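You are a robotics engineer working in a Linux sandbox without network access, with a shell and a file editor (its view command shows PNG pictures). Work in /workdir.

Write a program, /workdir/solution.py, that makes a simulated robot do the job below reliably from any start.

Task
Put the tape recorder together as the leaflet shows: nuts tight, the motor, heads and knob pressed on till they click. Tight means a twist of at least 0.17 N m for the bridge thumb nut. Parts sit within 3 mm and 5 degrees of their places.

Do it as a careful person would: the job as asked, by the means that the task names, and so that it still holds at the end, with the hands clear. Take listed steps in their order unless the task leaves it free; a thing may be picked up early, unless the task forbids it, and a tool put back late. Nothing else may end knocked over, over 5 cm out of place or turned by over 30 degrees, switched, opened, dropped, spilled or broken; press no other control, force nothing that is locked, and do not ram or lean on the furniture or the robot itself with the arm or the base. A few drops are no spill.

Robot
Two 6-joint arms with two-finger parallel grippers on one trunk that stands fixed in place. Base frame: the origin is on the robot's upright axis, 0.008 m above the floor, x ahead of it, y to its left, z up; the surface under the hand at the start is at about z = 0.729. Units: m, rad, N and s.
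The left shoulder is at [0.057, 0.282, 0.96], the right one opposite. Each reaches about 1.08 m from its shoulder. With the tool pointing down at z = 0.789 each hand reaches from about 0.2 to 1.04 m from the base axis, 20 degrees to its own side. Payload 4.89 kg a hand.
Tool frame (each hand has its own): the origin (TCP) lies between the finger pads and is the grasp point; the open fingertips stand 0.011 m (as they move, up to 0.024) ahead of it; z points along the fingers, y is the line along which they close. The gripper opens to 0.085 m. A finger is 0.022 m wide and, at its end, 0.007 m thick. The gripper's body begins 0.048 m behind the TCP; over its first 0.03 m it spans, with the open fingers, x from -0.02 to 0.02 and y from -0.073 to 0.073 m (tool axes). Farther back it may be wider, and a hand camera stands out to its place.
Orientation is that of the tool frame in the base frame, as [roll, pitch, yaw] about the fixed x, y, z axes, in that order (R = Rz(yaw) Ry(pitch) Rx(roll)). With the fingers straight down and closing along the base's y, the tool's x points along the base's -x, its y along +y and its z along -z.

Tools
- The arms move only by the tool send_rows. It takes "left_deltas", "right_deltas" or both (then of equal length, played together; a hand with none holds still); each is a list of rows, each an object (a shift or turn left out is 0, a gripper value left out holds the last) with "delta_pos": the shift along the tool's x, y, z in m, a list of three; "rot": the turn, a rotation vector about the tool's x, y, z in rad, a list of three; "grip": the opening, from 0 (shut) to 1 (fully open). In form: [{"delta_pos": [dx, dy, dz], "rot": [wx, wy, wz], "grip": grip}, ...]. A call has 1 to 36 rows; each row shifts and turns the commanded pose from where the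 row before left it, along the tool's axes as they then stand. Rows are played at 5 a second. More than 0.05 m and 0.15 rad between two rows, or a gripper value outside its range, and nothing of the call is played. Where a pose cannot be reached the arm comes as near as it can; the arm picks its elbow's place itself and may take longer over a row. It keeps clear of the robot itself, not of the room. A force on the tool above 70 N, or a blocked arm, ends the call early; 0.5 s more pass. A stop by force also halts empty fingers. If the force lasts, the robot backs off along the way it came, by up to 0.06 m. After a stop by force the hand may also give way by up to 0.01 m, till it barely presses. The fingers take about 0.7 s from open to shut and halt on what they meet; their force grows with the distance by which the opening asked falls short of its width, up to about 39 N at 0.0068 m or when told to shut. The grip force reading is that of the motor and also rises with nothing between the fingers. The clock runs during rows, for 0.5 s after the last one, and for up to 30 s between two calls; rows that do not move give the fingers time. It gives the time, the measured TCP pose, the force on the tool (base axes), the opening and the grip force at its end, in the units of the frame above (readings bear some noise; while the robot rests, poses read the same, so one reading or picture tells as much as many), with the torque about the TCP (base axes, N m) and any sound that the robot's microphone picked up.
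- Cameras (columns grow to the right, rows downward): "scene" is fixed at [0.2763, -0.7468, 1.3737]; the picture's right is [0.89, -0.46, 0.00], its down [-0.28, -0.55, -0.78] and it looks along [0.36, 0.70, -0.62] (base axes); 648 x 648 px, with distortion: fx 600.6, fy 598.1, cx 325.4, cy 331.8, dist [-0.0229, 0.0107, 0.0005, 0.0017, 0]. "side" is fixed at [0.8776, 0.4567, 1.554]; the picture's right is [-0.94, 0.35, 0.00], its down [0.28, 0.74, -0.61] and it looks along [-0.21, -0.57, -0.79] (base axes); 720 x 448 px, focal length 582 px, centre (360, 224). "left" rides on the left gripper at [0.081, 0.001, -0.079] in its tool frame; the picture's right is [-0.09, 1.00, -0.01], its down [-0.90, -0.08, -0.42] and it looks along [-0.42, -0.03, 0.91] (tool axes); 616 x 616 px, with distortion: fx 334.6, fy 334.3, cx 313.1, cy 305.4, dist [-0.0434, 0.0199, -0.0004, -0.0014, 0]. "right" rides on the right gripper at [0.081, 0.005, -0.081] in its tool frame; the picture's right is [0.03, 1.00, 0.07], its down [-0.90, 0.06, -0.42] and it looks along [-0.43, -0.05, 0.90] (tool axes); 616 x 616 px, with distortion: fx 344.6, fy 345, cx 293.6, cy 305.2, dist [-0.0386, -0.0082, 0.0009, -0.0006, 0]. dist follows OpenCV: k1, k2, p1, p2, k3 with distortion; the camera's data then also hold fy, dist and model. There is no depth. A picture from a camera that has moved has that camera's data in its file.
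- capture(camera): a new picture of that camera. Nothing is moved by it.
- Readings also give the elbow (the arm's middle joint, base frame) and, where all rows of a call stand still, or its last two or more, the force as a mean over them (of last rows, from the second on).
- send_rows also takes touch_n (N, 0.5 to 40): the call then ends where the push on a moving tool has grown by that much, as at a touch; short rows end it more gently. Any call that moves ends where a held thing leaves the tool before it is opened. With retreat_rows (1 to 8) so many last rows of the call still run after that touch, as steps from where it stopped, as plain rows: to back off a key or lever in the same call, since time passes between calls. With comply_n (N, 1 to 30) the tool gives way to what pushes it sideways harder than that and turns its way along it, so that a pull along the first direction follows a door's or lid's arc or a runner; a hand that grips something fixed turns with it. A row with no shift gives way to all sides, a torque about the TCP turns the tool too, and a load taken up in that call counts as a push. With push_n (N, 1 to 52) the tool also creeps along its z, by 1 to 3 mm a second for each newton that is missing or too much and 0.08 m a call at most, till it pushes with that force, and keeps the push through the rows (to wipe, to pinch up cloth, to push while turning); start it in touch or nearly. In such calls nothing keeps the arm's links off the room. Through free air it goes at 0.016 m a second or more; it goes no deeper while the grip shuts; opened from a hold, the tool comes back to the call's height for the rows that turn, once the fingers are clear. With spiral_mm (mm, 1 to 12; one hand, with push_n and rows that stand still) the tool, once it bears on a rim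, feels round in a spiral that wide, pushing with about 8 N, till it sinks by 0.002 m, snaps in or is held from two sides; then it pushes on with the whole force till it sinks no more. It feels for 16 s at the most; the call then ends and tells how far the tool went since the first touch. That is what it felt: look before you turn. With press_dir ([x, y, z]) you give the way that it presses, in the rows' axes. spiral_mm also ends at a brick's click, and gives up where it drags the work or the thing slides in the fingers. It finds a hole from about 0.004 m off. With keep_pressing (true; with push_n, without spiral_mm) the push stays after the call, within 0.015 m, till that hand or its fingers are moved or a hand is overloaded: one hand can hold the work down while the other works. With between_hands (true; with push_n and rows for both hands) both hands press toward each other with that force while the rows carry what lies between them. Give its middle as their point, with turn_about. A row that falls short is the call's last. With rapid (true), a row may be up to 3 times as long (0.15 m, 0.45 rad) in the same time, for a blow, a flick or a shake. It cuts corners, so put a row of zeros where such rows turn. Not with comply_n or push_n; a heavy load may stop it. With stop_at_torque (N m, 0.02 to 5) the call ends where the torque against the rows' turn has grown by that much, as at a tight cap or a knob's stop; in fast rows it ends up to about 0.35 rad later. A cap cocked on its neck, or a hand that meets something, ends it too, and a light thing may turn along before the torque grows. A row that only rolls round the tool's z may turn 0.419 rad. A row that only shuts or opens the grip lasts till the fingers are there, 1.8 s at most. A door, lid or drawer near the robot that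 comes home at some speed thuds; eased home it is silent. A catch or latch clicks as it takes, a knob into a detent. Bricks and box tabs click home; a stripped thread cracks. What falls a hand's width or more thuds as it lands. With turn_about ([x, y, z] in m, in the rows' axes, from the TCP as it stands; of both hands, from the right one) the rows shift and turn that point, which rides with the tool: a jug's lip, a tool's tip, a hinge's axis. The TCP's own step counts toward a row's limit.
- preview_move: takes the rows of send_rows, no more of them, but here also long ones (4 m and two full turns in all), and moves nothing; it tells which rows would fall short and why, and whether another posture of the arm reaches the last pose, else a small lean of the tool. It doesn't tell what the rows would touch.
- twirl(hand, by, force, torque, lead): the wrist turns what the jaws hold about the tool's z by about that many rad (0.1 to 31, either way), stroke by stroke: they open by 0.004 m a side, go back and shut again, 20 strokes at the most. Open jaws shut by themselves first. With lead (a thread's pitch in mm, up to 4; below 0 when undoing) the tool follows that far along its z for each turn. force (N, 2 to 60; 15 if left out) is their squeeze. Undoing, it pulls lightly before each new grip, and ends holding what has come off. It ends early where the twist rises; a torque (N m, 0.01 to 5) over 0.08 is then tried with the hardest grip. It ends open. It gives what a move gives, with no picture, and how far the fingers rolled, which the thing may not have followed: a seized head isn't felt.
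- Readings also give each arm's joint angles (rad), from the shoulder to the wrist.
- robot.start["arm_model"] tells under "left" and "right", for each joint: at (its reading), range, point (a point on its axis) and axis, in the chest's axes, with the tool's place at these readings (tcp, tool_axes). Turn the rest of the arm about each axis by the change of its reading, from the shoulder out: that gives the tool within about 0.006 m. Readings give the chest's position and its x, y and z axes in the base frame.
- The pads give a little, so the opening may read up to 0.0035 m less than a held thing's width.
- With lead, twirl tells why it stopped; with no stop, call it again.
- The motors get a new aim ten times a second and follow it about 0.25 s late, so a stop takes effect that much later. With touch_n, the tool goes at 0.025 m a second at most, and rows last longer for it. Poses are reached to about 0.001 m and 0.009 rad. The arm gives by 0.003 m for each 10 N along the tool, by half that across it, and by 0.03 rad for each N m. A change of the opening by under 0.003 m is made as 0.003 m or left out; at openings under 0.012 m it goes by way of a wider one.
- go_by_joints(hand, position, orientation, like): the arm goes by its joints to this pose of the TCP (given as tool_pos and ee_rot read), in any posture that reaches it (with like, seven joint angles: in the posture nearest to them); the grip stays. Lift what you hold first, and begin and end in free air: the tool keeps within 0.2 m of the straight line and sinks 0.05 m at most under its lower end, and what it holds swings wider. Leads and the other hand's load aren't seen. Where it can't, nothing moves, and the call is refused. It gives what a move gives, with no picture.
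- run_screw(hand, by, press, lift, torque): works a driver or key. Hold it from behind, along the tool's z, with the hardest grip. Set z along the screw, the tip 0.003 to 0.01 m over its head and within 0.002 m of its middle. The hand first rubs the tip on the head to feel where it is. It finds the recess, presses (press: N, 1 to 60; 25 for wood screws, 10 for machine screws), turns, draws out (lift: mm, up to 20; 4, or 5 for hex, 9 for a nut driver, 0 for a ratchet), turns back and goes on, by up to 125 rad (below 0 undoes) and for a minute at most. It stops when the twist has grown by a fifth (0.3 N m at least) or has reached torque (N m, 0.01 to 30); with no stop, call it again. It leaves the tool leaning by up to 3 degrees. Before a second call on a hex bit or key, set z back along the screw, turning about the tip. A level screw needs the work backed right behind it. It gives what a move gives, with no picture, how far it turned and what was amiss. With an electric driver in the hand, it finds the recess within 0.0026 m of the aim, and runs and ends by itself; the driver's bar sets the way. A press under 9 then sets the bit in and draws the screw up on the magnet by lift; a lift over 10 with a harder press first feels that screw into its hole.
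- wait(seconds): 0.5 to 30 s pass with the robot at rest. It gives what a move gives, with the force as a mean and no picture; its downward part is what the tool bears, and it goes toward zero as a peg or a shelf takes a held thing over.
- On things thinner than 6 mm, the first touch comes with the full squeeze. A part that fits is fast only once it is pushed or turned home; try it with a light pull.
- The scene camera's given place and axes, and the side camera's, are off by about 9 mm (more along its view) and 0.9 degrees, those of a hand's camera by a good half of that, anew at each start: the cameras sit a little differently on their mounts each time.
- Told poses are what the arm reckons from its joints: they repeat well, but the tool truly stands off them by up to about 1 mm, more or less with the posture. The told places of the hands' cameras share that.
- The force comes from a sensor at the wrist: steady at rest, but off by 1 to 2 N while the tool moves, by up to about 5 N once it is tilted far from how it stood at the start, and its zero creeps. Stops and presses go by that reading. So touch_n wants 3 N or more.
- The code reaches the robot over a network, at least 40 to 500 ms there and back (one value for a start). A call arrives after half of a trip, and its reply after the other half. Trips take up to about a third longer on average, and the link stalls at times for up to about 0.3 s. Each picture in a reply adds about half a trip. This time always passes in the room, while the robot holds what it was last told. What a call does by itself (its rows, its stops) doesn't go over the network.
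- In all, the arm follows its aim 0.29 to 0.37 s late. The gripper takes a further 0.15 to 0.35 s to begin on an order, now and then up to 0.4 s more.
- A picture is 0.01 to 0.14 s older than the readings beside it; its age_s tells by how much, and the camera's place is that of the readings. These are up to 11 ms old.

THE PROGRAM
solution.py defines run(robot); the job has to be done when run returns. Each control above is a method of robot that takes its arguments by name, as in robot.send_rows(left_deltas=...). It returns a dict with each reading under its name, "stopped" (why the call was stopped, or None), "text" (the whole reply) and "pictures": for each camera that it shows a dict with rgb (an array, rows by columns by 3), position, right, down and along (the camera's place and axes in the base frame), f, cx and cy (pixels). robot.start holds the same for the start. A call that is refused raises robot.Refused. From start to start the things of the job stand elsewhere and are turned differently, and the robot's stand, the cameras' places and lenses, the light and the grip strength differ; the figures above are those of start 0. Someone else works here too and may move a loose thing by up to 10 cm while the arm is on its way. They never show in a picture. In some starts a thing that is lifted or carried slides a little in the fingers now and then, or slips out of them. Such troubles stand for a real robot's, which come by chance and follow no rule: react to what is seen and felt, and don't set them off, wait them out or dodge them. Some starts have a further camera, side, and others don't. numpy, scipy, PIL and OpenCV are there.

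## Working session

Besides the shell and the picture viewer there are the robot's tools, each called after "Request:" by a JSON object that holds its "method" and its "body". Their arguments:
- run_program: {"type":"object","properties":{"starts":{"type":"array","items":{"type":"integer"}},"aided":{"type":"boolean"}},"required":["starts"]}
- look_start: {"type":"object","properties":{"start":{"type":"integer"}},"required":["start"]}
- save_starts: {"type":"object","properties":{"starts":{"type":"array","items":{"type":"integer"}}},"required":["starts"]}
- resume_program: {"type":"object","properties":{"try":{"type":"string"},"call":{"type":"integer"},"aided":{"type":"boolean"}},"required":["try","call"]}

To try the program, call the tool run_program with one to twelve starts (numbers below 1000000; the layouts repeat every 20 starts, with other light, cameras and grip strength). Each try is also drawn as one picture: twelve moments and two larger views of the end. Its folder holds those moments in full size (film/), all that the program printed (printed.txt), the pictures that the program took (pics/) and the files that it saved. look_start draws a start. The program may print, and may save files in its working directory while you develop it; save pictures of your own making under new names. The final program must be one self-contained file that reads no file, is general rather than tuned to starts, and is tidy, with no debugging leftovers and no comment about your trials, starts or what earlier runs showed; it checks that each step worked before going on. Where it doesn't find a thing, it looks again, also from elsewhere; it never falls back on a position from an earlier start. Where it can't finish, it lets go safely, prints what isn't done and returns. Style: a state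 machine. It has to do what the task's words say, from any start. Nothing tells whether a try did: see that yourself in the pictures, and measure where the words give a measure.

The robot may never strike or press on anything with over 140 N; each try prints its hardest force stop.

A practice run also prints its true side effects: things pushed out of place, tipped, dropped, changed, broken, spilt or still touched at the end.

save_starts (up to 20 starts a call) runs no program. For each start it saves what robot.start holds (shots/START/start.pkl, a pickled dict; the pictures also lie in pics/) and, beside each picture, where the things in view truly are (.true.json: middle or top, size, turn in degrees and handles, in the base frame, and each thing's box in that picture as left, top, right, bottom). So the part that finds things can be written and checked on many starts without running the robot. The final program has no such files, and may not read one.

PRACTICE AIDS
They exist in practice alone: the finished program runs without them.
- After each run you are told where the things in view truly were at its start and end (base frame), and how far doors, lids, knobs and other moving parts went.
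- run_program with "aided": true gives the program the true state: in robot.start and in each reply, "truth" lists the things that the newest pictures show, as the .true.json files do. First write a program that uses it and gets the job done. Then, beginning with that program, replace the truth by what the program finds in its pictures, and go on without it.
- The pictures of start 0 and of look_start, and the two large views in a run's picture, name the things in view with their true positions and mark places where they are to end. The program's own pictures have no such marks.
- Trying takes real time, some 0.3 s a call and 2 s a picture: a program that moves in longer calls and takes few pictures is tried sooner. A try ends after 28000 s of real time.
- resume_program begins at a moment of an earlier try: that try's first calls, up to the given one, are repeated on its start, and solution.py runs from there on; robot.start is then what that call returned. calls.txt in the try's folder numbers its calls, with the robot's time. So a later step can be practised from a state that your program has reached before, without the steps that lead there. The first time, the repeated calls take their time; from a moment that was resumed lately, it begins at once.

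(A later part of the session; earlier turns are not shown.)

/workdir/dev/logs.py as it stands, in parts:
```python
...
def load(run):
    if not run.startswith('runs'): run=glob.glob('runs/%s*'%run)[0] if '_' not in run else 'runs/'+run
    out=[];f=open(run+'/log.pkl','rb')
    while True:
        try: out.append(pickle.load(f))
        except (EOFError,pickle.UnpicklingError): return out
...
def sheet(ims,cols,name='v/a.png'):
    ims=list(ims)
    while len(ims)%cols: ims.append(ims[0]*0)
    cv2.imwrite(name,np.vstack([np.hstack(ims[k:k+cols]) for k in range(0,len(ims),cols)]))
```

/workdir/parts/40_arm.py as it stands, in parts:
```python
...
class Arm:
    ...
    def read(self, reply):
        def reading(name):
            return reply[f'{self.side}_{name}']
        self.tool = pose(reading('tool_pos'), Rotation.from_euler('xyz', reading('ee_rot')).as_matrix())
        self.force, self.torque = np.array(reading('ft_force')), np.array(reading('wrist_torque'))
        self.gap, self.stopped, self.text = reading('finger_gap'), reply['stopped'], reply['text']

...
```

```bash
cd /workdir && cat parts/45_finding.py parts/50_bench.py
```

```text
# ---------------------------------------------------------------------------------------------------- finding things

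def grade(thing, views, blockers=()):
    """Scores the thing where it is, by the better of the nearest views that show it."""
    middle = thing.middle[None]
    views = [view for view in views if view.shows(middle)[0] and in_sight(middle + UP * 0.01, view.eye, blockers)[0]]
    scores = []
    for view in sorted(views, key=lambda view: np.linalg.norm(view.eye - middle))[:4]:
        cell = np.clip(np.linalg.norm(view.eye - middle) / 330, 0.6 * MM, 1.2 * MM)
        patch = Overhead(view, thing.middle, 1.2 * MM, thing.shape.extent + 0.015, cell)
        scores.append(patch.likeness(thing, blockers).max())
    thing.score = float(np.mean(sorted(scores)[-3:])) if scores else 0.0
    return thing


def rim_sightings(view, middle, span, scales):
    """Where the case's red rim may lie in a view: poses with their scales, either way round."""
    patch = Overhead(view, middle + UP * WASHER * MM, span, 0.165, 1.3 * MM)
    red = cv2.dilate(patch.paint('red'), np.ones((7, 7), np.uint8))
    steps = np.linspace(-0.9, 0.9, 10)
    square = np.array([(a, b, 0) for step in steps for side in (-1, 1) for a, b in ((step, side), (side, step))])
    found = []
    for scale, yaw in itertools.product(scales, np.arange(0, 180, 3) * DEG):
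        frame = pose(patch.middle, turn(UP * yaw))
        rim, inside = (patch.slide([red] * len(square), apply(frame, square * size * scale * MM), 3)
                       for size in ((114.5, 79, 0), (102, 66, 0)))
        score, shift = patch.peak(cv2.GaussianBlur(rim - inside, (0, 0), 0.7), 3)
        found.append((score, shift, yaw, scale))
    score, shift, yaw, scale = max(found, key=lambda entry: entry[0])
    return [(pose(middle + shift, turn(UP * (yaw + flip))), scale) for flip in (0, np.pi) if score > 0.25]


def find_case(views, middle, span, scales):
    """The likeliest case in any of the views, with its scale."""
    found = [(Thing(CASE, None, None), 1.0)]
    for view in views:
        for frame, scale in rim_sightings(view, middle, span, scales):
            case = lock_on(Thing(CASE, Shape(CASE.pieces, scale), frame), view, 0.008, 0.012)
            found.append((grade(case, [view]), scale))
    return max(found, key=lambda entry: entry[0].score)


def pad_terms(view, reach):
    """The edges of the open finger pads that stand out against the table."""
    tip = tip_reach(view.gap) - 0.4 * MM
    edges = [((-10.6 * MM, 0, tip + z * MM), UP) for z in np.linspace(-33, -6, 10)]
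    edges += [((x * MM, 0, tip), X) for x in np.linspace(-6, 6, 8)]
    points = np.array([point + Y * side * view.gap / 2 for side in (-1, 1) for point, _ in edges])
    ways = np.array([way for _, way in edges] * 2)
    points = apply(view.tool, points)
    return (points, *view.measure(points, ways @ view.tool[:3, :3].T, reach))


def lock_on(case, view, span, depth):
    """The case as this view alone shows it, within a level span and a depth of where it is thought to be."""
    patch = Overhead(view, case.frame[:3, 3] + UP * WASHER * MM, span, 0.17, 1.3 * MM)
    lifts = np.outer(np.arange(-depth, depth + 1e-6, 0.003), unit(view.eye - case.middle))
    _, shift, lift = max([(*patch.peak(patch.likeness(case.at(shifted(case.frame, lift)))), lift) for lift in lifts],
                         key=lambda entry: entry[0])
    return fit(case.at(shifted(case.frame, shift + lift)), [view], (4, 4, 4, 1, 1, 2), reaches=(3, 3, 2, 2, 2))


def calibrate(arm, views, case, scale):
    """Finds how a hand's camera sits on its bracket, from the case and the finger pads; gives the case and its scale.

    The unknowns are the case's pose and scale, the camera's seat, and a small error of the arm in each view.
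    """
    spreads = [0.03] * 3 + [0.002, 0.002, 0.1, 0.05] + [0.005] * 3 + [0.01] * 3 + ([3e-4] * 3 + [7e-4] * 3) * len(views)
    values, first_frame, first_told = np.zeros(len(spreads)), case.frame, [view.told for view in views]
    for pad_reach in (0, 0, 10, 7, 5, 3, 2, 2):
        terms = []
        for index, view in enumerate(views):
            seen = case if pad_reach else lock_on(case, view, 0.025, 0.006 if values.any() else 0.03)
            points, slopes, offsets, weights = edge_terms(seen, view, 2)
            thought = apply(case.frame @ inverse(seen.frame), points)
            columns = np.zeros((len(points), len(values)))
            columns[:, :6] = motion_columns(thought, slopes, case.frame)
            columns[:, 6] = (slopes * (thought - case.frame[:3, 3])).sum(axis=1)
            columns[:, 7:13] = columns[:, 13 + 6 * index:19 + 6 * index] = -motion_columns(thought, slopes, view.frame)
            terms.append((columns, offsets + (slopes * (points - thought)).sum(axis=1), weights))
            if pad_reach:
                points, slopes, offsets, weights = pad_terms(view, pad_reach)
                columns = np.zeros((len(points), len(values)))
                columns[:, 7:13] = -motion_columns(points, slopes, view.frame)
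                terms.append((columns, offsets, weights / len(views)))
        values = solve(terms, values, spreads)
        case = Thing(CASE, Shape(CASE.pieces, scale * (1 + values[6])), first_frame @ motion(values))
        arm.camera_fix = motion(values[7:])
        for index, view in enumerate(views):
            told = first_told[index] @ motion(values[13 + 6 * index:])
            view.tool, view.told = told @ inverse(view.told) @ view.tool, told
    return case, scale * (1 + values[6])


def learn_mat_colour(arm, views, level):
    places = np.array([(x, y, level) for x in np.arange(0.45, 0.85, 0.01) for y in np.arange(-0.3, 0.3, 0.01)])
    arm.mat_colour = np.median(np.vstack([view.sample(view.project(places))[view.shows(places, 0.01)]
                                          for view in views if view.arm is arm]), axis=0)


def resting_poses(kind, shape, rests):
    """The kind's poses on a level top at the origin, turned in steps that its outline can't slip through."""
    for about_x, about_y in rests:
        axes = turn(X * about_x * DEG) @ turn(Y * about_y * DEG)
        middle = axes @ shape.middle
        lying = pose((-middle[0], -middle[1], -(shape.edge_points @ axes[2]).min()), axes)
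        count = 1 if kind.is_round and about_x % 180 == 0 else 24 if shape.extent < 0.06 else 45
        for yaw in np.arange(count) * 2 * np.pi / count:
            yield pose(axes=turn(UP * yaw)) @ lying


def sightings(patch, kind, shape, rests, level, blockers=()):
    """The likeliest few poses of a kind in a patch, on a top at that level."""
    if cv2.blur(patch.paint(kind.key_paint) * (1 - patch.plain) * patch.shown, (7, 7)).max() < 0.15:
        return []
    found = []
    for rest in rests:
        frames = [shifted(frame, (*patch.middle[:2], level)) for frame in resting_poses(kind, shape, [rest])]
        stack = np.array([patch.likeness(Thing(kind, shape, frame), blockers) for frame in frames])
        scores = stack.max(axis=0)
        for _ in range(2):
            score, shift = patch.peak(scores)
            row, column = np.unravel_index(scores.argmax(), scores.shape)
            if score > 0.08:
                found.append(Thing(kind, shape, shifted(frames[stack[:, row, column].argmax()], shift), score))
            cv2.circle(scores, (int(column), int(row)), int(0.015 / patch.cell), 0, -1)
    return found


def nearest_views(views, place, count):
    """The views that see a place from nearest, and not from low down."""
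    views = [view for view in views if view.shows(place[None])[0] and angle_between(view.eye - place, UP) < 58 * DEG]
    return sorted(views, key=lambda view: np.linalg.norm(view.eye - place))[:count]


def thin_out(things, count):
    """The best of the things, each well away from the better ones."""
    kept = []
    for thing in sorted(things, key=lambda thing: -thing.score):
        if all(apart(thing.middle, other.middle) > 0.01 or angle_between(thing.frame[:3, 2], other.frame[:3, 2]) > 0.5
               for other in kept):
            kept.append(thing)
    return kept[:count]


def refine(thing, views, blockers, reaches=(2, 2, 2), tilting=1.0):
    """Fits and grades a sighting; a box is also tried turned by quarter or half turns."""
    turns = 1 if thing.kind.is_round else 2 if thing.kind is BRIDGE else 4
    views, pivot = nearest_views(views, thing.middle, 5), pose(thing.middle)
    twins = [thing.at(pivot @ pose(axes=turn(UP * 2 * np.pi * index / turns)) @ inverse(pivot) @ thing.frame)
             for index in range(turns)]
    freedom = (3, 3, tilting, tilting, tilting, 8)
    return max((grade(fit(twin, views, freedom, blockers, reaches), views, blockers) for twin in twins),
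               key=lambda twin: twin.score)


def search(shapes, views, middle, spans, blockers, every_rest=False):
    """Candidates for each kind on the level of the middle, within the spans from it."""
    found = []
    for cell, kinds in ((MM, set(shapes) - {BRIDGE}), (2.5 * MM, set(shapes) & {BRIDGE})):
        seen = {kind: [] for kind in kinds}
        counts = np.ceil(np.array(spans) / (55 * cell)).astype(int)
        for tile in np.ndindex(*counts) if kinds else ():
            place = middle + np.append((2 * np.array(tile) + 1 - counts) * spans / counts, 0.01)
            for view in nearest_views(views, place, 3):
                patch = Overhead(view, place, (spans / counts).max() + 5 * cell, 50 * cell, cell)
                for kind in kinds:
                    seen[kind] += sightings(patch, kind, shapes[kind], kind.rests[:None if every_rest else 1], middle[2])
        for kind in kinds:
            if kind is BRIDGE:
                found += [refine(thing.at(shifted(thing.frame, UP * lift)), views, blockers, (8, 8, 6, 4, 3, 2, 2), 10)
                          for thing in thin_out(seen[kind], 3) for lift in (0, 0.008)]
            else:
                likely = thin_out([grade(thing, views, blockers) for thing in thin_out(seen[kind], 14)], 5)
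                found += [refine(thing, views, blockers) for thing in likely]
    return sorted(found, key=lambda thing: -thing.score)


def standing_points(views, level):
    """Points high above the table, such as the leaflet's print, from features that two views share."""
    finder, matcher = cv2.SIFT_create(700), cv2.BFMatcher()
    features = []
    for view in views:
        keys, codes = finder.detectAndCompute(view.image.mean(axis=2).astype(np.uint8), None)
        if len(keys) > 1:
            features.append((view, view.rays(np.array([key.pt for key in keys])), codes))
    points = [np.empty((0, 3))]
    for (first, rays, codes), (second, other_rays, other_codes) in itertools.combinations(features, 2):
        base = second.eye - first.eye
        if first.arm is not second.arm or not 0.06 < np.linalg.norm(base) < 0.3:
            continue
        pairs = np.array([(best.queryIdx, best.trainIdx) for best, rival in matcher.knnMatch(codes, other_codes, 2)
                          if best.distance < 0.75 * rival.distance], int).reshape(-1, 2)
        ours, theirs = rays[pairs[:, 0]], other_rays[pairs[:, 1]]
        normals = np.cross(ours, theirs)
        sines = np.maximum(np.linalg.norm(normals, axis=1), 1e-6)
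        ranges = (np.cross(base, theirs) * normals).sum(axis=1) / sines ** 2
        meet = (np.abs(normals @ base) / sines < 2 * MM) & (sines > 0.12) & (ranges > 0.13) & (ranges < 0.8)
        points.append(first.eye + ours[meet] * ranges[meet, None])
    points = np.vstack(points)
    points = np.unique(np.round(points[(points[:, 2] > level + 0.045) & (points[:, 2] < level + 0.35)] / 0.008), axis=0)
    return 0.008 * points[cKDTree(points).query_ball_point(points, 4, return_length=True) >= 4]


# --------------------------------------------------------------------------------------------------------- the bench

WORK_MIDDLE, WORK_SPANS = (0.7, 0.0), np.array([0.385, 0.55])
MAP_CELL, MAP_SPAN = 0.005, 0.7
LEAST_SCORE = 0.2


class Bench:
    """What is known of the work place: the case, the loose and the fitted parts, bare mat and what else stands about."""

    def __init__(self, level):
        self.level, self.scale = level, 1.0
        self.case, self.loose, self.fitted = None, [], []
        self.standing = np.empty((0, 3))
        steps = np.arange(-round(MAP_SPAN / MAP_CELL), round(MAP_SPAN / MAP_CELL) + 1) * MAP_CELL
        self.map_points = np.array((*WORK_MIDDLE, 0)) + steps[:, None, None] * X + steps[:, None] * Y
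        self.bare = np.zeros(self.map_points.shape[:2], bool)

    @property
    def things(self):
        return [*self.assembly, *self.loose]

    @property
    def assembly(self):
        return [self.case, *self.fitted] if self.case else []

    def shape(self, kind):
        return Shape(kind.pieces, self.scale)

    def chart(self, view):
        """Marks as bare the wide stretches of plain grey in a view."""
        colours = cv2.GaussianBlur(view.image / view.arm.mat_colour.astype(np.float32), (0, 0), 1.5)
        _, saturation, brightness = cv2.split(cv2.cvtColor(colours, cv2.COLOR_RGB2HSV))
        slope = np.hypot(*np.gradient(np.log(brightness + 0.15)))
        plain = (saturation < 0.09) & (brightness > 0.45) & (brightness < 1.45) & (slope < 0.018)
        _, labels, sizes, _ = cv2.connectedComponentsWithStats(cv2.erode(plain.astype(np.uint8), np.ones((3, 3))))
        wide = ((sizes[:, cv2.CC_STAT_AREA] > 5000)[labels] & (labels > 0)).astype(np.uint8)
        points = self.map_points + UP * self.level
        steep = unit(view.eye - points)[..., 2] > 0.5
        self.bare |= steep & (cv2.remap(wide, view.project(points).astype(np.float32), None, cv2.INTER_NEAREST) > 0)

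    def footprints(self, things, margin):
        covered = np.zeros(self.bare.shape, np.uint8)
        for thing in things:
            cells = (apply(thing.frame, thing.shape.edge_points) - self.map_points[0, 0])[:, 1::-1] / MAP_CELL
            cv2.fillConvexPoly(covered, cv2.convexHull(np.rint(cells).astype(np.int32)), 1)
        return cv2.distanceTransform(1 - covered, cv2.DIST_L2, 3) * MAP_CELL <= margin

    def take_stock(self, wanted, views, middle, spans, every_rest=False):
        """Looks for the wanted kinds, one of each entry, and adds what it finds to the loose parts."""
        wanted = list(wanted)
        for thing in search({kind: self.shape(kind) for kind in wanted}, views, middle, spans, self.assembly, every_rest):
            if thing.score > LEAST_SCORE and thing.kind in wanted and not self.is_taken(thing):
                wanted.remove(thing.kind)
                self.loose.append(thing)
        self.bare |= self.footprints([thing for thing in self.things if thing.kind is not BRIDGE], 0.012)

    def is_taken(self, thing):
        """Whether a known thing fills the place that this one would need."""
        for other in self.things:
            small, large = sorted((thing, other), key=lambda each: each.shape.extent)
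            depths = large.shape.distances(apply(inverse(large.frame) @ small.frame, small.shape.spots)).min(axis=1)
            if (depths < -0.8 * MM).mean() > 0.2 or np.linalg.norm(thing.middle - other.middle) < 0.009:
                return True
        return False
```

```bash
cd /workdir && cat dev/off.py dev/rec.py dev/logs.py dev/c2.py dev/c4.py dev/c5.py dev/mech.py dev/e1.py dev/e2.py dev/e3.py dev/e4.py; ls runs; ls start0 start0/pics pics shots
```

```text
import os;os.environ['OMP_NUM_THREADS']='1';os.environ['OPENBLAS_NUM_THREADS']='1'
import glob,sys
exec(open('dev/logs.py').read())
for _f in sorted(glob.glob('parts/*.py')): exec(compile(open(_f).read(),_f,'exec'))
np.set_printoptions(precision=2,suppress=True,linewidth=200)
SURVEYS=sorted(glob.glob('runs/00[67]_start*'),key=lambda r:int(r.split('start')[1]))
NAMES={'case':CASE,'head bridge':BRIDGE,'flywheel':FLYWHEEL,'motor':MOTOR,'platter':PLATTER,'nut':NUT,'guide':GUIDE,'knob':KNOB,'idler':IDLER,'pinch':ROLLER,'erase':ERASE_HEAD,'play':PLAY_HEAD,'full':FULL_REEL,'empty':EMPTY_REEL}
class Fake:
    def __init__(s,start): s.start=start
def replay(run):
    L=load(run);rb=Fake(L[0][2]);arms={s:Arm(rb,s) for s in('left','right')};views=[];truth=[]
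    for i,r in enumerate(L):
        if 'refused' in r[2]: continue
        for t in r[2].get('truth') or []:
            if not any(u['name']==t['name'] and apart(u['centre'],t['centre'])<.01 for u in truth): truth.append(t)
        if r[0]=='capture':
            p=pic(r);v=View(p,arms[r[1]['camera']]);v.raw=p['rgb'];v.call=i;v.truth=r[2].get('truth');views.append(v)
        elif 'left_tool_pos' in r[2]:
            for a in arms.values(): a.read(r[2])
    return arms,views,truth
def kind_of(t): return next((k for n,k in NAMES.items() if n in t['name']),None)
def true_scale(truth): return [t for t in truth if 'case' in t['name']][0]['size'][0]/.232
def true_frame(t,s):
    k=kind_of(t);R=turn(UP*t['yaw']*DEG)
    if k is MOTOR: R=turn(UP*(t['yaw']-90)*DEG)@turn(X*t['tilt']*DEG)
    elif k in(ERASE_HEAD,PLAY_HEAD): R=R@turn(X*t['tilt']*DEG)
    return pose(np.array(t['centre'])-R@Shape(k.pieces,s).middle,R)
def draw(thing,v,size=400,pad=12,blockers=(),text='',margin=4*MM):
    p,sl,off,w=edge_terms(thing,v,2,blockers,margin);uv=v.project(p);al=v.project(thing.outline(v.eye)[0])
    c=(al.min(0)+al.max(0))/2;r=(al.max(0)-al.min(0)).max()/2+pad;s=size/2/r
    M=np.array([[-s,0,size/2+s*c[0]],[0,-s,size/2+s*c[1]]])
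    im=cv2.warpAffine(v.raw[:,:,::-1].copy(),M,(size,size),flags=cv2.INTER_CUBIC);im=(255*(im/255.)**.75).astype(np.uint8)
    for q,x in zip(uv@M[:,:2].T+M[:,2],w*EDGE_NOISE**2): cv2.circle(im,tuple(np.round(q*16).astype(int)),18,(0,255,0) if x>.3 else (255,0,255),-1,cv2.LINE_AA,4)
    cv2.putText(im,text,(3,14),0,.5,(0,0,0),3);cv2.putText(im,text,(3,14),0,.5,(0,255,255),1)
    return im
def setup(run):
    arms,views,truth=replay(run);F,sc,cal=pickle.load(open('dev/calib.pkl','rb'))[run]
    for k,a in arms.items(): a.camera_fix=cal[k][0];learn_mat_colour(a,views,F[2,3])
    return arms,views,truth,Thing(CASE,Shape(CASE.pieces,sc),F),sc
def measure_dims(kind,G,pieces,frame,sc,views,blockers=(),free=(2,2,2,3,3,3),sig=1.,reaches=(3,3,2,2,2,2),margin=4*MM):
    keys=list(G);vals=np.zeros(6+len(keys));first=frame
    for reach in reaches:
        P={k:G[k]+d for k,d in zip(keys,vals[6:])};sh=Shape(pieces(P),sc);shs=[Shape(pieces(dict(P,**{k:P[k]+1e-4})),sc) for k in keys];terms=[]
        for v in views:
            eye=apply(inverse(frame),v.eye);p,w=sh.edges(eye);W=apply(frame,p);ok=~sh.hides(p,eye)&v.shows(W,margin)&in_sight(W,v.eye,blockers)
            sl,off,wt=v.measure(W[ok],w[ok]@frame[:3,:3].T,reach)
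            J=[((apply(frame,s2.edges(eye)[0])-W)[ok]*sl).sum(1)/1e-4 if len(s2.edges(eye)[0])==len(p) else 0*off for s2 in shs]
            terms.append((np.column_stack([motion_columns(W[ok],sl,first),*J]),off,wt))
        vals=solve(terms,vals,np.r_[np.array(free)*np.repeat((MM,DEG),3),[sig]*len(keys)]);frame=first@motion(vals)
    return P,Thing(kind,sh,frame)


class Recorder:
    def __init__(self, robot):
        self._robot = robot
        self.start = robot.start
        self.Refused = robot.Refused
        self._file = open('log.pkl', 'wb')
        self._save('start', {}, robot.start)

    def _save(self, name, kwargs, reply):
        import pickle
        reply = dict(reply)
        if 'pictures' in reply:
            reply['pictures'] = {k: dict(p, rgb=cv2.imencode('.png', np.ascontiguousarray(p['rgb']))[1])
                                 for k, p in reply['pictures'].items() if k in ('left', 'right')}
        pickle.dump((name, kwargs, reply), self._file)
        self._file.flush()
        self.count = getattr(self, 'count', -1) + 1
        if 'time' in reply:
            self.time = reply['time']
        if reply.get('truth'):
            self.truth = reply['truth']

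    def __getattr__(self, name):
        if name in ('count', 'truth', 'time'):
        def call(**kwargs):
            try:
                reply = getattr(self._robot, name)(**kwargs)
            except self._robot.Refused as error:
                self._save(name, kwargs, {'refused': str(error)})
                raise
            self._save(name, kwargs, reply)
            return reply
        return call
import pickle,cv2,numpy as np,glob
def load(run):
    if not run.startswith('runs'): run=glob.glob('runs/%s*'%run)[0] if '_' not in run else 'runs/'+run
    out=[];f=open(run+'/log.pkl','rb')
    while True:
        try: out.append(pickle.load(f))
        except (EOFError,pickle.UnpicklingError): return out
def pic(rec):
    side=rec[1]['camera'];p=dict(rec[2]['pictures'][side]);p['rgb']=cv2.imdecode(p['rgb'],1);return p
def sheet(ims,cols,name='v/a.png'):
    ims=list(ims)
    while len(ims)%cols: ims.append(ims[0]*0)
    cv2.imwrite(name,np.vstack([np.hstack(ims[k:k+cols]) for k in range(0,len(ims),cols)]))
exec(open('dev/off.py').read())
out={}
for run in SURVEYS:
    arms,views,truth=replay(run);s=true_scale(truth)
    T=true_frame([t for t in truth if 'case' in t['name']][0],s)
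    t0=time.time()
    over=[[v for v in views if v.arm is a][0] for a in arms.values()]
    for a in arms.values(): learn_mat_colour(a,over,.735)
    case,sc=find_case(over,np.array([.72,0,.735]),.33,np.arange(.89,1.12,.037))
    d=lambda c:'%s %.1f'%(((c.frame-T)[:3,3]*1000).round(1),wrapped(heading(c.frame[:3,0])-heading(T[:3,0]))/DEG)
    print(run[5:],'%.2f'%case.score,d(case),'%.3f'%(sc/s),'%.1fs'%(time.time()-t0),end=' | ')
    for a in arms.values():
        vs=[v for v in views if v.arm is a][:5]
        case,sc=calibrate(a,vs,case,sc)
        print(d(case),'%.4f'%(sc/s),(a.camera_fix[:3,3]*1000).round(1),'%.2f'%grade(case,vs).score,'pad %.2f'%np.median(np.abs(np.concatenate([pad_terms(v,5)[2] for v in vs]))),end=' | ')
    print('%.1fs'%(time.time()-t0))
    out[run]=(case.frame,sc,{k:(a.camera_fix,a.mat_colour) for k,a in arms.items()})
pickle.dump(out,open('dev/calib.pkl','wb'))
exec(open('dev/off.py').read())
for run in SURVEYS[int(sys.argv[1])::2]:
    arms,views,truth,case,sc=setup(run);z=case.frame[2,3];t0=time.time()
    kinds=[k for k in NAMES.values() if k is not CASE];shapes={k:Shape(k.pieces,sc) for k in kinds}
    found=search(shapes,views,np.array((*WORK_MIDDLE,z)),WORK_SPANS,[case])
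    t1=time.time();line=run[14:]+' ';ims=[]
    for k in kinds:
        c=[t for t in found if t.kind is k];tr=[t for t in truth if kind_of(t) is k]
        good=[next((t for t in c if apart(u['centre'],t.middle)<.004),None) for u in tr] if tr else c[:1];miss=None in good;good=[g for g in good if g];bad=[t for t in c if all(apart(t.middle,g.middle)>.01 for g in good)]
        flip=any(abs(wrapped(heading(g.frame[:3,0])-heading(true_frame(u,sc)[:3,0])))>.3 for g,u in zip(good,tr)) and not k.is_round
        line+='%s %s%s%s/%s|'%(k.name.split()[0][:3],','.join('%.0f'%(100*t.score) for t in good),'!!' if miss else '','F' if flip else '','%.0f'%(100*bad[0].score) if bad else '')
        if k is BRIDGE and good: line+='t%.0f:%d|'%(good[0].tilt/DEG,tr[0]['tilt'])
    b=Bench(z);b.scale=sc;b.case=case
    for v in views: b.chart(v)
    t2=time.time();P=standing_points(views,z)
    print(line,'%.0f+%.0f+%.0fs'%(t1-t0,t2-t1,time.time()-t2),len(P),flush=True)
    im=np.zeros((*b.bare.shape,3),np.uint8);im[b.bare]=110;im[b.footprints([case]+[t for t in found if t.score>.3],0)]=(0,160,0);im=cv2.resize(im,None,fx=2,fy=2,interpolation=0)
    for p in P: cv2.circle(im,tuple(((p-b.map_points[0,0])[1::-1]/MAP_CELL*2).astype(int).tolist()),1,(255-int((p[2]-z)*900),80,int((p[2]-z)*900)),-1)
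    cv2.imwrite('v/m%02d.png'%SURVEYS.index(run),im[::-1,::-1][50:430,40:520])
exec(open('dev/off.py').read())
ims=[]
def br(p):
    t=p['t'];o=[Block(p['l'],p['w'],0,t,'')]
    for k in 'abc': o.append(Round(p['hr' if k!='c' else 'cr'],t,t,'',p[k+'x'],p[k+'y']))
    for k in 'def': o.append(Round(p['pr'],t,p['ph' if k!='f' else 'fh'],'',p[k+'x'],p[k+'y']))
    for k in 'gi': o.append(Block(p['bl'],p['bw'],t,p['bh'],'',p[k+'x'],p[k+'y']))
    return o
G=dict(l=168,w=42,t=4,hr=3.7,cr=4.2,ax=-72,ay=-2,bx=72,by=-2,cx=34,cy=12,dx=-52,dy=13,ex=56,ey=13,fx=34,fy=-1,pr=2.75,ph=18,fh=18,gx=-28,gy=8.5,ix=0,iy=8.5,bl=9,bw=5,bh=11.5);A=[]
for run in SURVEYS:
    arms,views,truth,case,sc=setup(run);z=case.frame[2,3]
    t=[t for t in truth if 'head bridge' in t['name']][0];sh=Shape(BRIDGE.pieces,sc)
    m=refine(Thing(BRIDGE,sh,true_frame(t,sc)),views,[case],(8,8,6,4,3,2,2),10);vs=nearest_views(views,m.middle,6)
    P,m2=measure_dims(BRIDGE,G,br,m.frame,sc,vs,[case]);A.append(list(P.values()))
    print(run[14:],t['tilt'],'%.1f %.2f'%(m.tilt/DEG,m.score),end='; ')
    ims+=[draw(m,vs[0],630,text='%.2f'%m.score)[130:500]]
print();print(' '.join('%s=%.2f(%.2f)'%(k,a,b) for k,a,b in zip(G,np.median(A,0),1.48*np.median(np.abs(A-np.median(A,0)),0))))
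sheet([ims[i] for i in(1,2,4,7,8,10)],3)

class View:
    def __init__(self,*a): pass
np.set_printoptions(precision=4,suppress=True,linewidth=200)
S=.9223;Z=.7292
CASE=pose((.6756,-.1621,Z),turn(UP*-93.21*DEG));CY=-93.21*DEG
def at(x,y,z): return apply(CASE,np.array([x,y-.4,z])*S*MM)
def brief(a,tag):
    keep=[l for l in a.text.split('\n') if not any(l.startswith(k) for k in('left_','right_','chest','time:','left ','right '))]
    print(a.robot.count,tag,a.tool[:3,3],'F',a.force,'T',a.torque,'gap',a.gap,'|',' / '.join(keep).replace('the force on the tool changed by as much as was asked; the commanded pose now lies on the row\'s line, as far along as the tool got','TOUCH')[:400])
def truth(robot,name,near=None,cam='scene'):
    ts=[t for t in robot.capture(camera=cam)['truth'] if name in t['name']]
    if near is not None: ts.sort(key=lambda t:apart(t['centre'],near))
    print('  truth',[(t['name'],t['centre'],t['yaw'],t['tilt'],t['foot_top_z']) for t in ts[:1]])
    return ts[0] if ts else None
def high(T,z=Z+.125): return pose((T[0,3],T[1,3],max(z,T[2,3])),T[:3,:3])
def find(a,name,c,yaw=0):
    for _ in range(3):
        a.move(high(a.aim),pose((c[0],c[1],Z+.125),tool_axes(yaw)),pose((c[0],c[1],Z+.07),tool_axes(yaw)),gap=.085);a.rest(1)
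        t=truth(a.robot,name,c,a.side)
        if apart(t['centre'],c)<.02: return t
        c=t['centre']
def pick(a,name,c,tip,yaw,width,extra=.02,off=(0,0,0)):
    for _ in range(3):
        t=find(a,name,c);c=t['centre'];y=yaw(t) if callable(yaw) else yaw
        T=pose(np.array((c[0],c[1],Z+tip+tip_reach(width)))+turn(UP*t['yaw']*DEG)@off,tool_axes(y))
        a.move(shifted(T,UP*.04),gap=min(width+extra,.085));a.move(T,step=.01);a.grip(max(0,width-.009));brief(a,'gripped '+name)
        if a.move(high(T),step=.02) and a.gap>width-.003: return
        brief(a,'LOST');resync(a)
    raise RuntimeError
def put(a,c,tip,yaw,width,above,err=(0,0,0),touch=8,slack=.002):
    T=pose(np.array(c)+UP*(tip+tip_reach(width))+err,tool_axes(yaw))
    if not a.move(high(T),shifted(T,UP*(above+.01))): brief(a,'LOST carrying');raise RuntimeError
    a.rest();a.robot.capture(camera=a.side)
    for k in range(3):
        a.move(shifted(T,-UP*.002),step=.003,touch_n=touch);brief(a,'put short %s'%((a.tool-T)[:3,3]*1000).round(1))
        if a.tool[2,3]-T[2,3]<slack: break
    else:
        a.send(still(3),push_n=10,spiral_mm=3);brief(a,'spiral short %s'%((a.tool-T)[:3,3]*1000).round(1));resync(a)
    return T
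def free(a,width):
    a.grip(width+.007);a.move(shifted(a.aim,UP*.04),step=.01);a.rest();print('  drift',((a.tool-a.aim)[:3,3]*1000).round(1))
    if np.linalg.norm((a.tool-a.aim)[:3,3])>.001: resync(a)
def press(a,c,yaw,name):
    T=pose(np.array(c)+UP*tip_reach(0),tool_axes(yaw))
    a.move(shifted(T,UP*.03),gap=0);a.grip(0);a.move(shifted(T,-UP*.002),step=.003,touch_n=4);brief(a,'touch short %.1f'%((a.tool-T)[2,3]*1000))
    for f in(8,14,20,28,36,48):
        a.send(still(4),push_n=f);brief(a,'push %d short %.1f'%(f,(a.tool-T)[2,3]*1000))
    a.move(shifted(a.aim,UP*.05));a.rest();print('  drift',((a.tool-a.aim)[:3,3]*1000).round(1));resync(a);a.grip(.06);truth(a.robot,name,c,a.side)
def still(n=3): return [{'delta_pos':[0,0,0]}]*n
def park(a): a.move(high(a.aim),pose((.4,a.sign*.45,Z+.3),tool_axes(0)))
def resync(a):
    a.aim=pose(a.tool[:3,3],a.aim[:3,:3])
def near0(y): return wrapped(2*y)/2
def run(robot):
    robot=Recorder(robot)
    L,R=[Arm(robot,s) for s in('left','right')]
    park(R)
    t=find(L,'motor',(.673,.205))
    for k in range(3):
        h=wrapped(t['yaw']*DEG+np.pi);ax=np.array([np.cos(h)*np.sin(82*DEG),np.sin(h)*np.sin(82*DEG),np.cos(82*DEG)])
        c=np.array(t['centre']);foot=c-ax*19.3*MM*S
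        side=np.cross(UP,unit(ax*[1,1,0]))
        M=pose(foot,np.column_stack([np.cross(side,ax),side,ax]))
        A=tool_axes(h+np.pi,35*DEG)
        g=apply(M,UP*31*MM*S)
        T=pose(g-A[:,2]*(tip_reach(.0125)-.004)+ax*.006,A)
        L.move(high(L.aim),shifted(T,-A[:,2]*.12),shifted(T,-A[:,2]*.03),gap=.04);L.move(T,step=.005,touch_n=5);L.grip(.003);brief(L,'gripped')
        U=pose((foot[0]+.03,foot[1]-.04,Z),turn(UP*h))
        T2=U@inverse(M)@T
        if L.move(shifted(T,UP*.03),shifted(T2,UP*.03),shifted(T2,UP*.015)): L.move(shifted(T2,-UP*.005),step=.002,touch_n=3)
        brief(L,'set %.1f'%((L.tool-T2)[2,3]*1000))
        L.grip(.04);truth(robot,'motor',cam='left');L.move(shifted(L.aim,UP*.1));truth(robot,'motor',cam='left')
        t=find(L,'motor',U[:3,3])
        if t['tilt']<30: break
    d=np.array(t['centre'])-U[:3,3];print('tilt way',heading(d)/DEG,d)
    pick(L,'motor',t['centre'],.0245,near0(heading(d)+np.pi/2),.0125);truth(robot,'motor',cam='left')
    put(L,at(-28,-4,10),.0245,70*DEG,.0125,.028,slack=.008);truth(robot,'motor',cam='left')
    free(L,.0125);truth(robot,'motor',cam='left')
    press(L,at(-28,-4,48.5),0,'motor')
    pick(L,'flywheel',(.513,.063),.002,0,.0493)
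    put(L,at(34,-26,33),.002,50*DEG,.0493,.018);free(L,.0493);truth(robot,'flywheel',cam='left')
    park(L)
    pick(R,'idler',(.606,-.342),.002,0,.0277)
    put(R,at(-6.4,-11.55,33),.002,67*DEG,.0277,.02);free(R,.0277);truth(robot,'idler',cam='right');park(R)
    for c,x,e in(((.591,.211),-50.1,.001),((.503,-.004),50.1,.002)):
        pick(L,'platter',c,.002,0,.0363)
        put(L,at(x,42.4,33),.002,0,.0363,.038,(e,0,0));free(L,.0363);truth(robot,'platter',at(x,42.4,33),cam='left')
    pick(L,'head bridge',(.794,.11),.0006,lambda t:t['yaw']*DEG,.0387);truth(robot,'head bridge',cam='left')
    put(L,at(0,-38,52.6),.0006,CY,.0387,.024);free(L,.0387);truth(robot,'head bridge',cam='left')
    print('calls',robot.count)
def run(robot):
    robot=Recorder(robot)
    L,R=[Arm(robot,s) for s in('left','right')]
    def nut(a,c,x,pin,more):
        mid=near0(CY+heading(np.array(pin)-(x,-2)))
        pick(a,'nut',c,.0065,0,.0194)
        T=put(a,at(x,-40,56.6),.0065,mid,.0194,.016,touch=5,slack=.0085);truth(robot,'nut',at(x,-40,56),cam=a.side)
        a.grip(.025);a.move(pose(T[:3,3]+UP*.001,tool_axes(mid-40*DEG)))
        roll=lambda ang,n:[{'rot':[0,0,ang/n]}]*n
        for k in range(40):
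            back=wrapped(heading(-a.aim[:3,0])-mid-40*DEG)
            a.send([{'grip':.025/.085}]+roll(back,4)+still(1)+[{'grip':.0175/.085}]+roll(80*DEG,4),stop_at_torque=.1)
            if k%6==0 or a.stopped: brief(a,'stroke %d t=%.1f yaw %.0f'%(k,robot.time,wrapped(heading(-a.tool[:3,0])-mid)/DEG));truth(robot,'nut',at(x,-40,56),cam=a.side)
            if a.stopped: break
        a.aim=pose(a.aim[:3,3],tool_axes(heading(-a.tool[:3,0])))
        a.grip(.025);a.move(pose(T[:3,3]+UP*.001,tool_axes(mid+40*DEG)));a.grip(.01);brief(a,'regrip %.1f'%(wrapped(heading(-a.tool[:3,0])-mid)/DEG))
        if more:
            for k in range(16):
                a.send(roll(.06,1)+still(2));brief(a,'tight %.1f'%(wrapped(heading(-a.tool[:3,0])-mid)/DEG))
                if k%3==2: print([(t['name'][-4:],t['yaw']) for t in robot.capture(camera=a.side)['truth'] if 'case' in t['name'] or 'nut' in t['name']])
        else:
            a.send(roll(80*DEG,30),stop_at_torque=.24);brief(a,'tight %.1f'%(wrapped(heading(-a.tool[:3,0])-mid)/DEG));a.rest();brief(a,'rest')
            print([(t['name'][-4:],t['yaw']) for t in robot.capture(camera=a.side)['truth'] if 'case' in t['name'] or 'nut' in t['name']])
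        a.aim=pose(a.aim[:3,3],tool_axes(heading(-a.tool[:3,0])));free(a,.0194);brief(a,'free')
    nut(L,(.584,.155),-72,(-52,13),False)
    park(L)
    nut(R,(.52,-.23),72,(56,13),True)
def run(robot):
    robot=Recorder(robot)
    a=Arm(robot,'right');mid=near0(CY+heading(np.array((56,13))-(72,-2)));P=a.tool[:3,3].copy()
    roll=lambda ang,n:[{'rot':[0,0,ang/n]}]*n
    def show(tag):
        y=wrapped(heading(-a.tool[:3,0])-mid)/DEG;T=a.torque[2];s=bool(a.stopped);h='heard' in a.text
        a.aim=pose(a.aim[:3,3],tool_axes(heading(-a.tool[:3,0])));a.grip(.025)
        print(tag,'yaw %.1f'%y,T,s,h,[(t['name'][-4:],t['yaw']) for t in robot.capture(camera=a.side)['truth'] if 'case' in t['name'] or 'nut' in t['name']][::2])
    show('start')
    for tq in(.06,.1,.14,.18,.22,.26,.3,.35,.4,.5,.6,.8):
        a.move(pose(P,tool_axes(mid+40*DEG)));a.grip(0);a.send(roll(36*.02,36),stop_at_torque=tq);show('tq %.2f'%tq)
    for k in range(3):
        a.move(pose(P,tool_axes(mid+40*DEG)));a.grip(0);a.send(roll(80*DEG,4+12*(2-k)));show('fast')
def run(robot):
    robot=Recorder(robot)
    L,R=[Arm(robot,s) for s in('left','right')]
    def head(a,name,c,x):
        t=find(a,name,c)
        M=pose((0,0,0),turn(UP*t['yaw']*DEG)@turn(X*90*DEG));M[:3,3]=np.r_[t['centre'][:2],Z+6.5*S*MM]-M[:3,2]*8.5*S*MM
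        h=heading(M[:3,2])
        A=tool_axes(h,-50*DEG) if abs(h)<np.pi/2 else tool_axes(h+np.pi,40*DEG)
        u,w=(abs(A[:,0]@M[:3,k])*.011+.001 for k in(1,2))
        T=pose(apply(M,[0,u-6.5*S*MM,w])-A[:,2]*tip_reach(.0157),A)
        U=pose(np.r_[M[:2,3],Z],turn(np.cross(M[:3,2],UP)*np.pi/2)@M[:3,:3]);T2=U@inverse(M)@T
        print('strain',a.strain(T),a.strain(T2))
        a.move(high(a.aim),shifted(T,UP*.1),shifted(T,UP*.03),gap=.035);a.move(T,step=.005,touch_n=5);brief(a,'at');a.grip(.006);brief(a,'gripped');truth(robot,name,cam=a.side)
        if a.move(shifted(T,UP*.02),shifted(T2,UP*.02),shifted(T2,UP*.01)): truth(robot,name,cam=a.side);a.move(shifted(T2,-UP*.004),step=.002,touch_n=3)
        brief(a,'set %.1f'%((a.tool-T2)[2,3]*1000));a.grip(.03);a.move(shifted(a.aim,UP*.1))
        want=CY+np.pi
        t=find(a,name,U[:3,3]);rel=min((0,np.pi),key=lambda r:abs(wrapped(t['yaw']*DEG+r)))
        pick(a,name,U[:3,3],.005,lambda t:t['yaw']*DEG+rel,.012);truth(robot,name,cam=a.side)
        put(a,at(x,-38+8.5,56.6),.005,want+rel,.012,.018,slack=.003);truth(robot,name,cam=a.side);free(a,.012);truth(robot,name,cam=a.side)
        press(a,at(x,-38+8.5,73.6),want+rel,name)
    head(R,'erase',(.812,-.319),-28);park(R)
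    head(L,'play',(.615,.095),0);park(L)
    for name,c,x,y,w,yaw in(('guide',(.486,-.158),-52,13,.012,CY+37*DEG),('guide',(.562,-.231),56,13,.012,CY+137*DEG),('pinch',(.497,-.397),34,-1,.017,CY+90*DEG)):
        pick(R,name,c,.006,0,w)
        put(R,at(x,y-38,56.6),.006,near0(yaw),w,.02);free(R,w);truth(robot,name,at(x,y-38,56.6),cam='right')
    pick(R,'knob',(.766,-.435),.004,0,.0185)
    put(R,at(98,6.1,33),.004,0,.0185,.02,slack=.003);free(R,.0185);truth(robot,'knob',cam='right');press(R,at(98,6.1,50),0,'knob');park(R)
    for name,c,x in(('full',(.804,-.007),-50.1),('empty',(.615,.019),50.1)):
        pick(L,name,c,.0008,0,.0535)
        put(L,at(x,42.4,51),.0008,0,.0535,.025);free(L,.0535);truth(robot,name,cam='left')
    L.move(pose(at(0,0,160),tool_axes(0)),gap=.085);L.rest()
    for t in robot.capture(camera='left')['truth']:
        print(t['name'],(apply(inverse(CASE),t['centre'])/S/MM).round(1),t['yaw'],t['tilt'],((np.array(t['foot_top_z'])-Z)/S/MM).round(1))
    park(L)
002_start0
003_start0
004_start0
006_start1
006_start3
006_start5
006_start7
007_start0
007_start12
007_start14
007_start16
007_start18
007_start2
007_start8
007_start9
008_start0
009_start0
010_start0
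011_start0
012_start0
013_start0
pics:

shots:
0
1
10
11
12
13
14
15
16
17
18
19
2
20
21
27
3
34
4
40
47
5
6
7
8
9

start0:
pics

start0/pics:
000_left.json
000_left.png
000_right.json
000_right.png
000_scene.json
000_scene.png
000_side.json
000_side.png
```

View /workdir/start0/pics/000_scene.png

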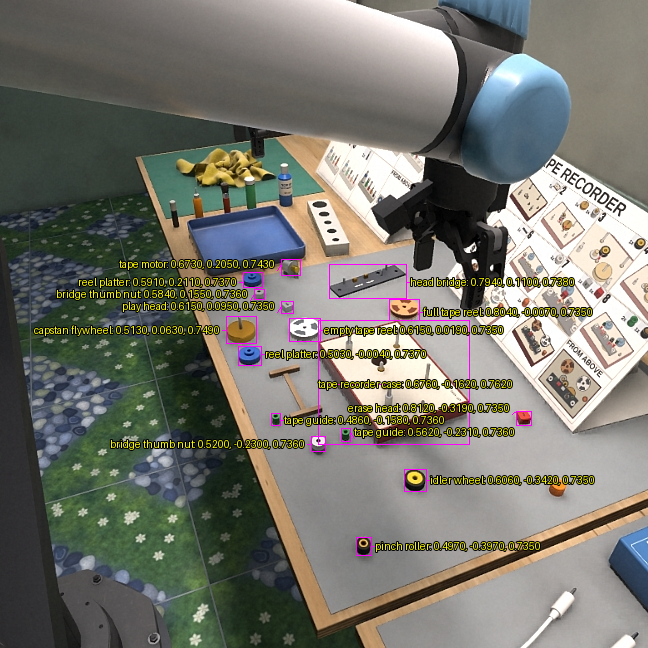

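```bash
cd /workdir && cat > dev/t1.py <<'E'
exec(open('dev/logs.py').read())
ims=[]
for s in range(20):
    d=pickle.load(open('shots/%d/start.pkl'%s,'rb'))
    im=cv2.resize(d['pictures']['scene']['rgb'][:,:,::-1],(400,400),interpolation=cv2.INTER_AREA);cv2.putText(im,str(s),(5,20),0,.7,(0,255,255),2);ims.append(im)
sheet(ims,5)
E
python dev/t1.py; ls v; cat shots/0/pics/000_scene.true.json | head -c 1500
```

```text
a.png
b.png
c.png
leaf.png
m00.png
m01.png
m02.png
m03.png
m04.png
m05.png
m06.png
m07.png
m08.png
m09.png
m10.png
m11.png
o0
o1
scenes0.png
scenes1.png
scenes2.png
scenes3.png
scenes4.png
{"time_s": 0.0, "things": [{"name": "tape recorder case", "centre": [0.676, -0.162, 0.762], "size": [0.214, 0.149, 0.067], "yaw": -93.0, "tilt": 0, "foot_top_z": [0.729, 0.796], "box": [318, 320, 469, 444]}, {"name": "capstan flywheel", "centre": [0.513, 0.063, 0.749], "size": [0.05, 0.05, 0.039], "yaw": -39.0, "tilt": 0, "foot_top_z": [0.729, 0.768], "box": [226, 316, 256, 343]}, {"name": "idler wheel", "centre": [0.606, -0.342, 0.735], "size": [0.028, 0.028, 0.011], "yaw": -169.0, "tilt": 0, "foot_top_z": [0.729, 0.74], "box": [404, 469, 426, 491]}, {"name": "reel platter", "centre": [0.591, 0.211, 0.737], "size": [0.037, 0.037, 0.017], "yaw": -2.0, "tilt": 0, "foot_top_z": [0.729, 0.746], "box": [243, 272, 262, 287]}, {"name": "reel platter", "centre": [0.503, -0.004, 0.737], "size": [0.037, 0.037, 0.017], "yaw": 64.0, "tilt": 0, "foot_top_z": [0.729, 0.746], "box": [238, 346, 261, 365]}, {"name": "head bridge", "centre": [0.794, 0.11, 0.738], "size": [0.155, 0.039, 0.018], "yaw": 4.0, "tilt": 0, "foot_top_z": [0.729, 0.748], "box": [329, 264, 406, 298]}, {"name": "pinch roller", "centre": [0.497, -0.397, 0.735], "size": [0.017, 0.017, 0.012], "yaw": -3.0, "tilt": 0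, "foot_top_z": [0.729, 0.741], "box": [356, 537, 371, 555]}, {"name": "tape guide", "centre": [0.486, -0.158, 0.736], "size": [0.012, 0.012, 0.013], "yaw": 28.0, "tilt": 0, "foot_top_z": [0.729, 0.742], "box": [271, 413, 280, 425]}, {"name": "tape guide", "centre": [0.562, -0.231, 0.736], "size": [0.012, 0.012,
```

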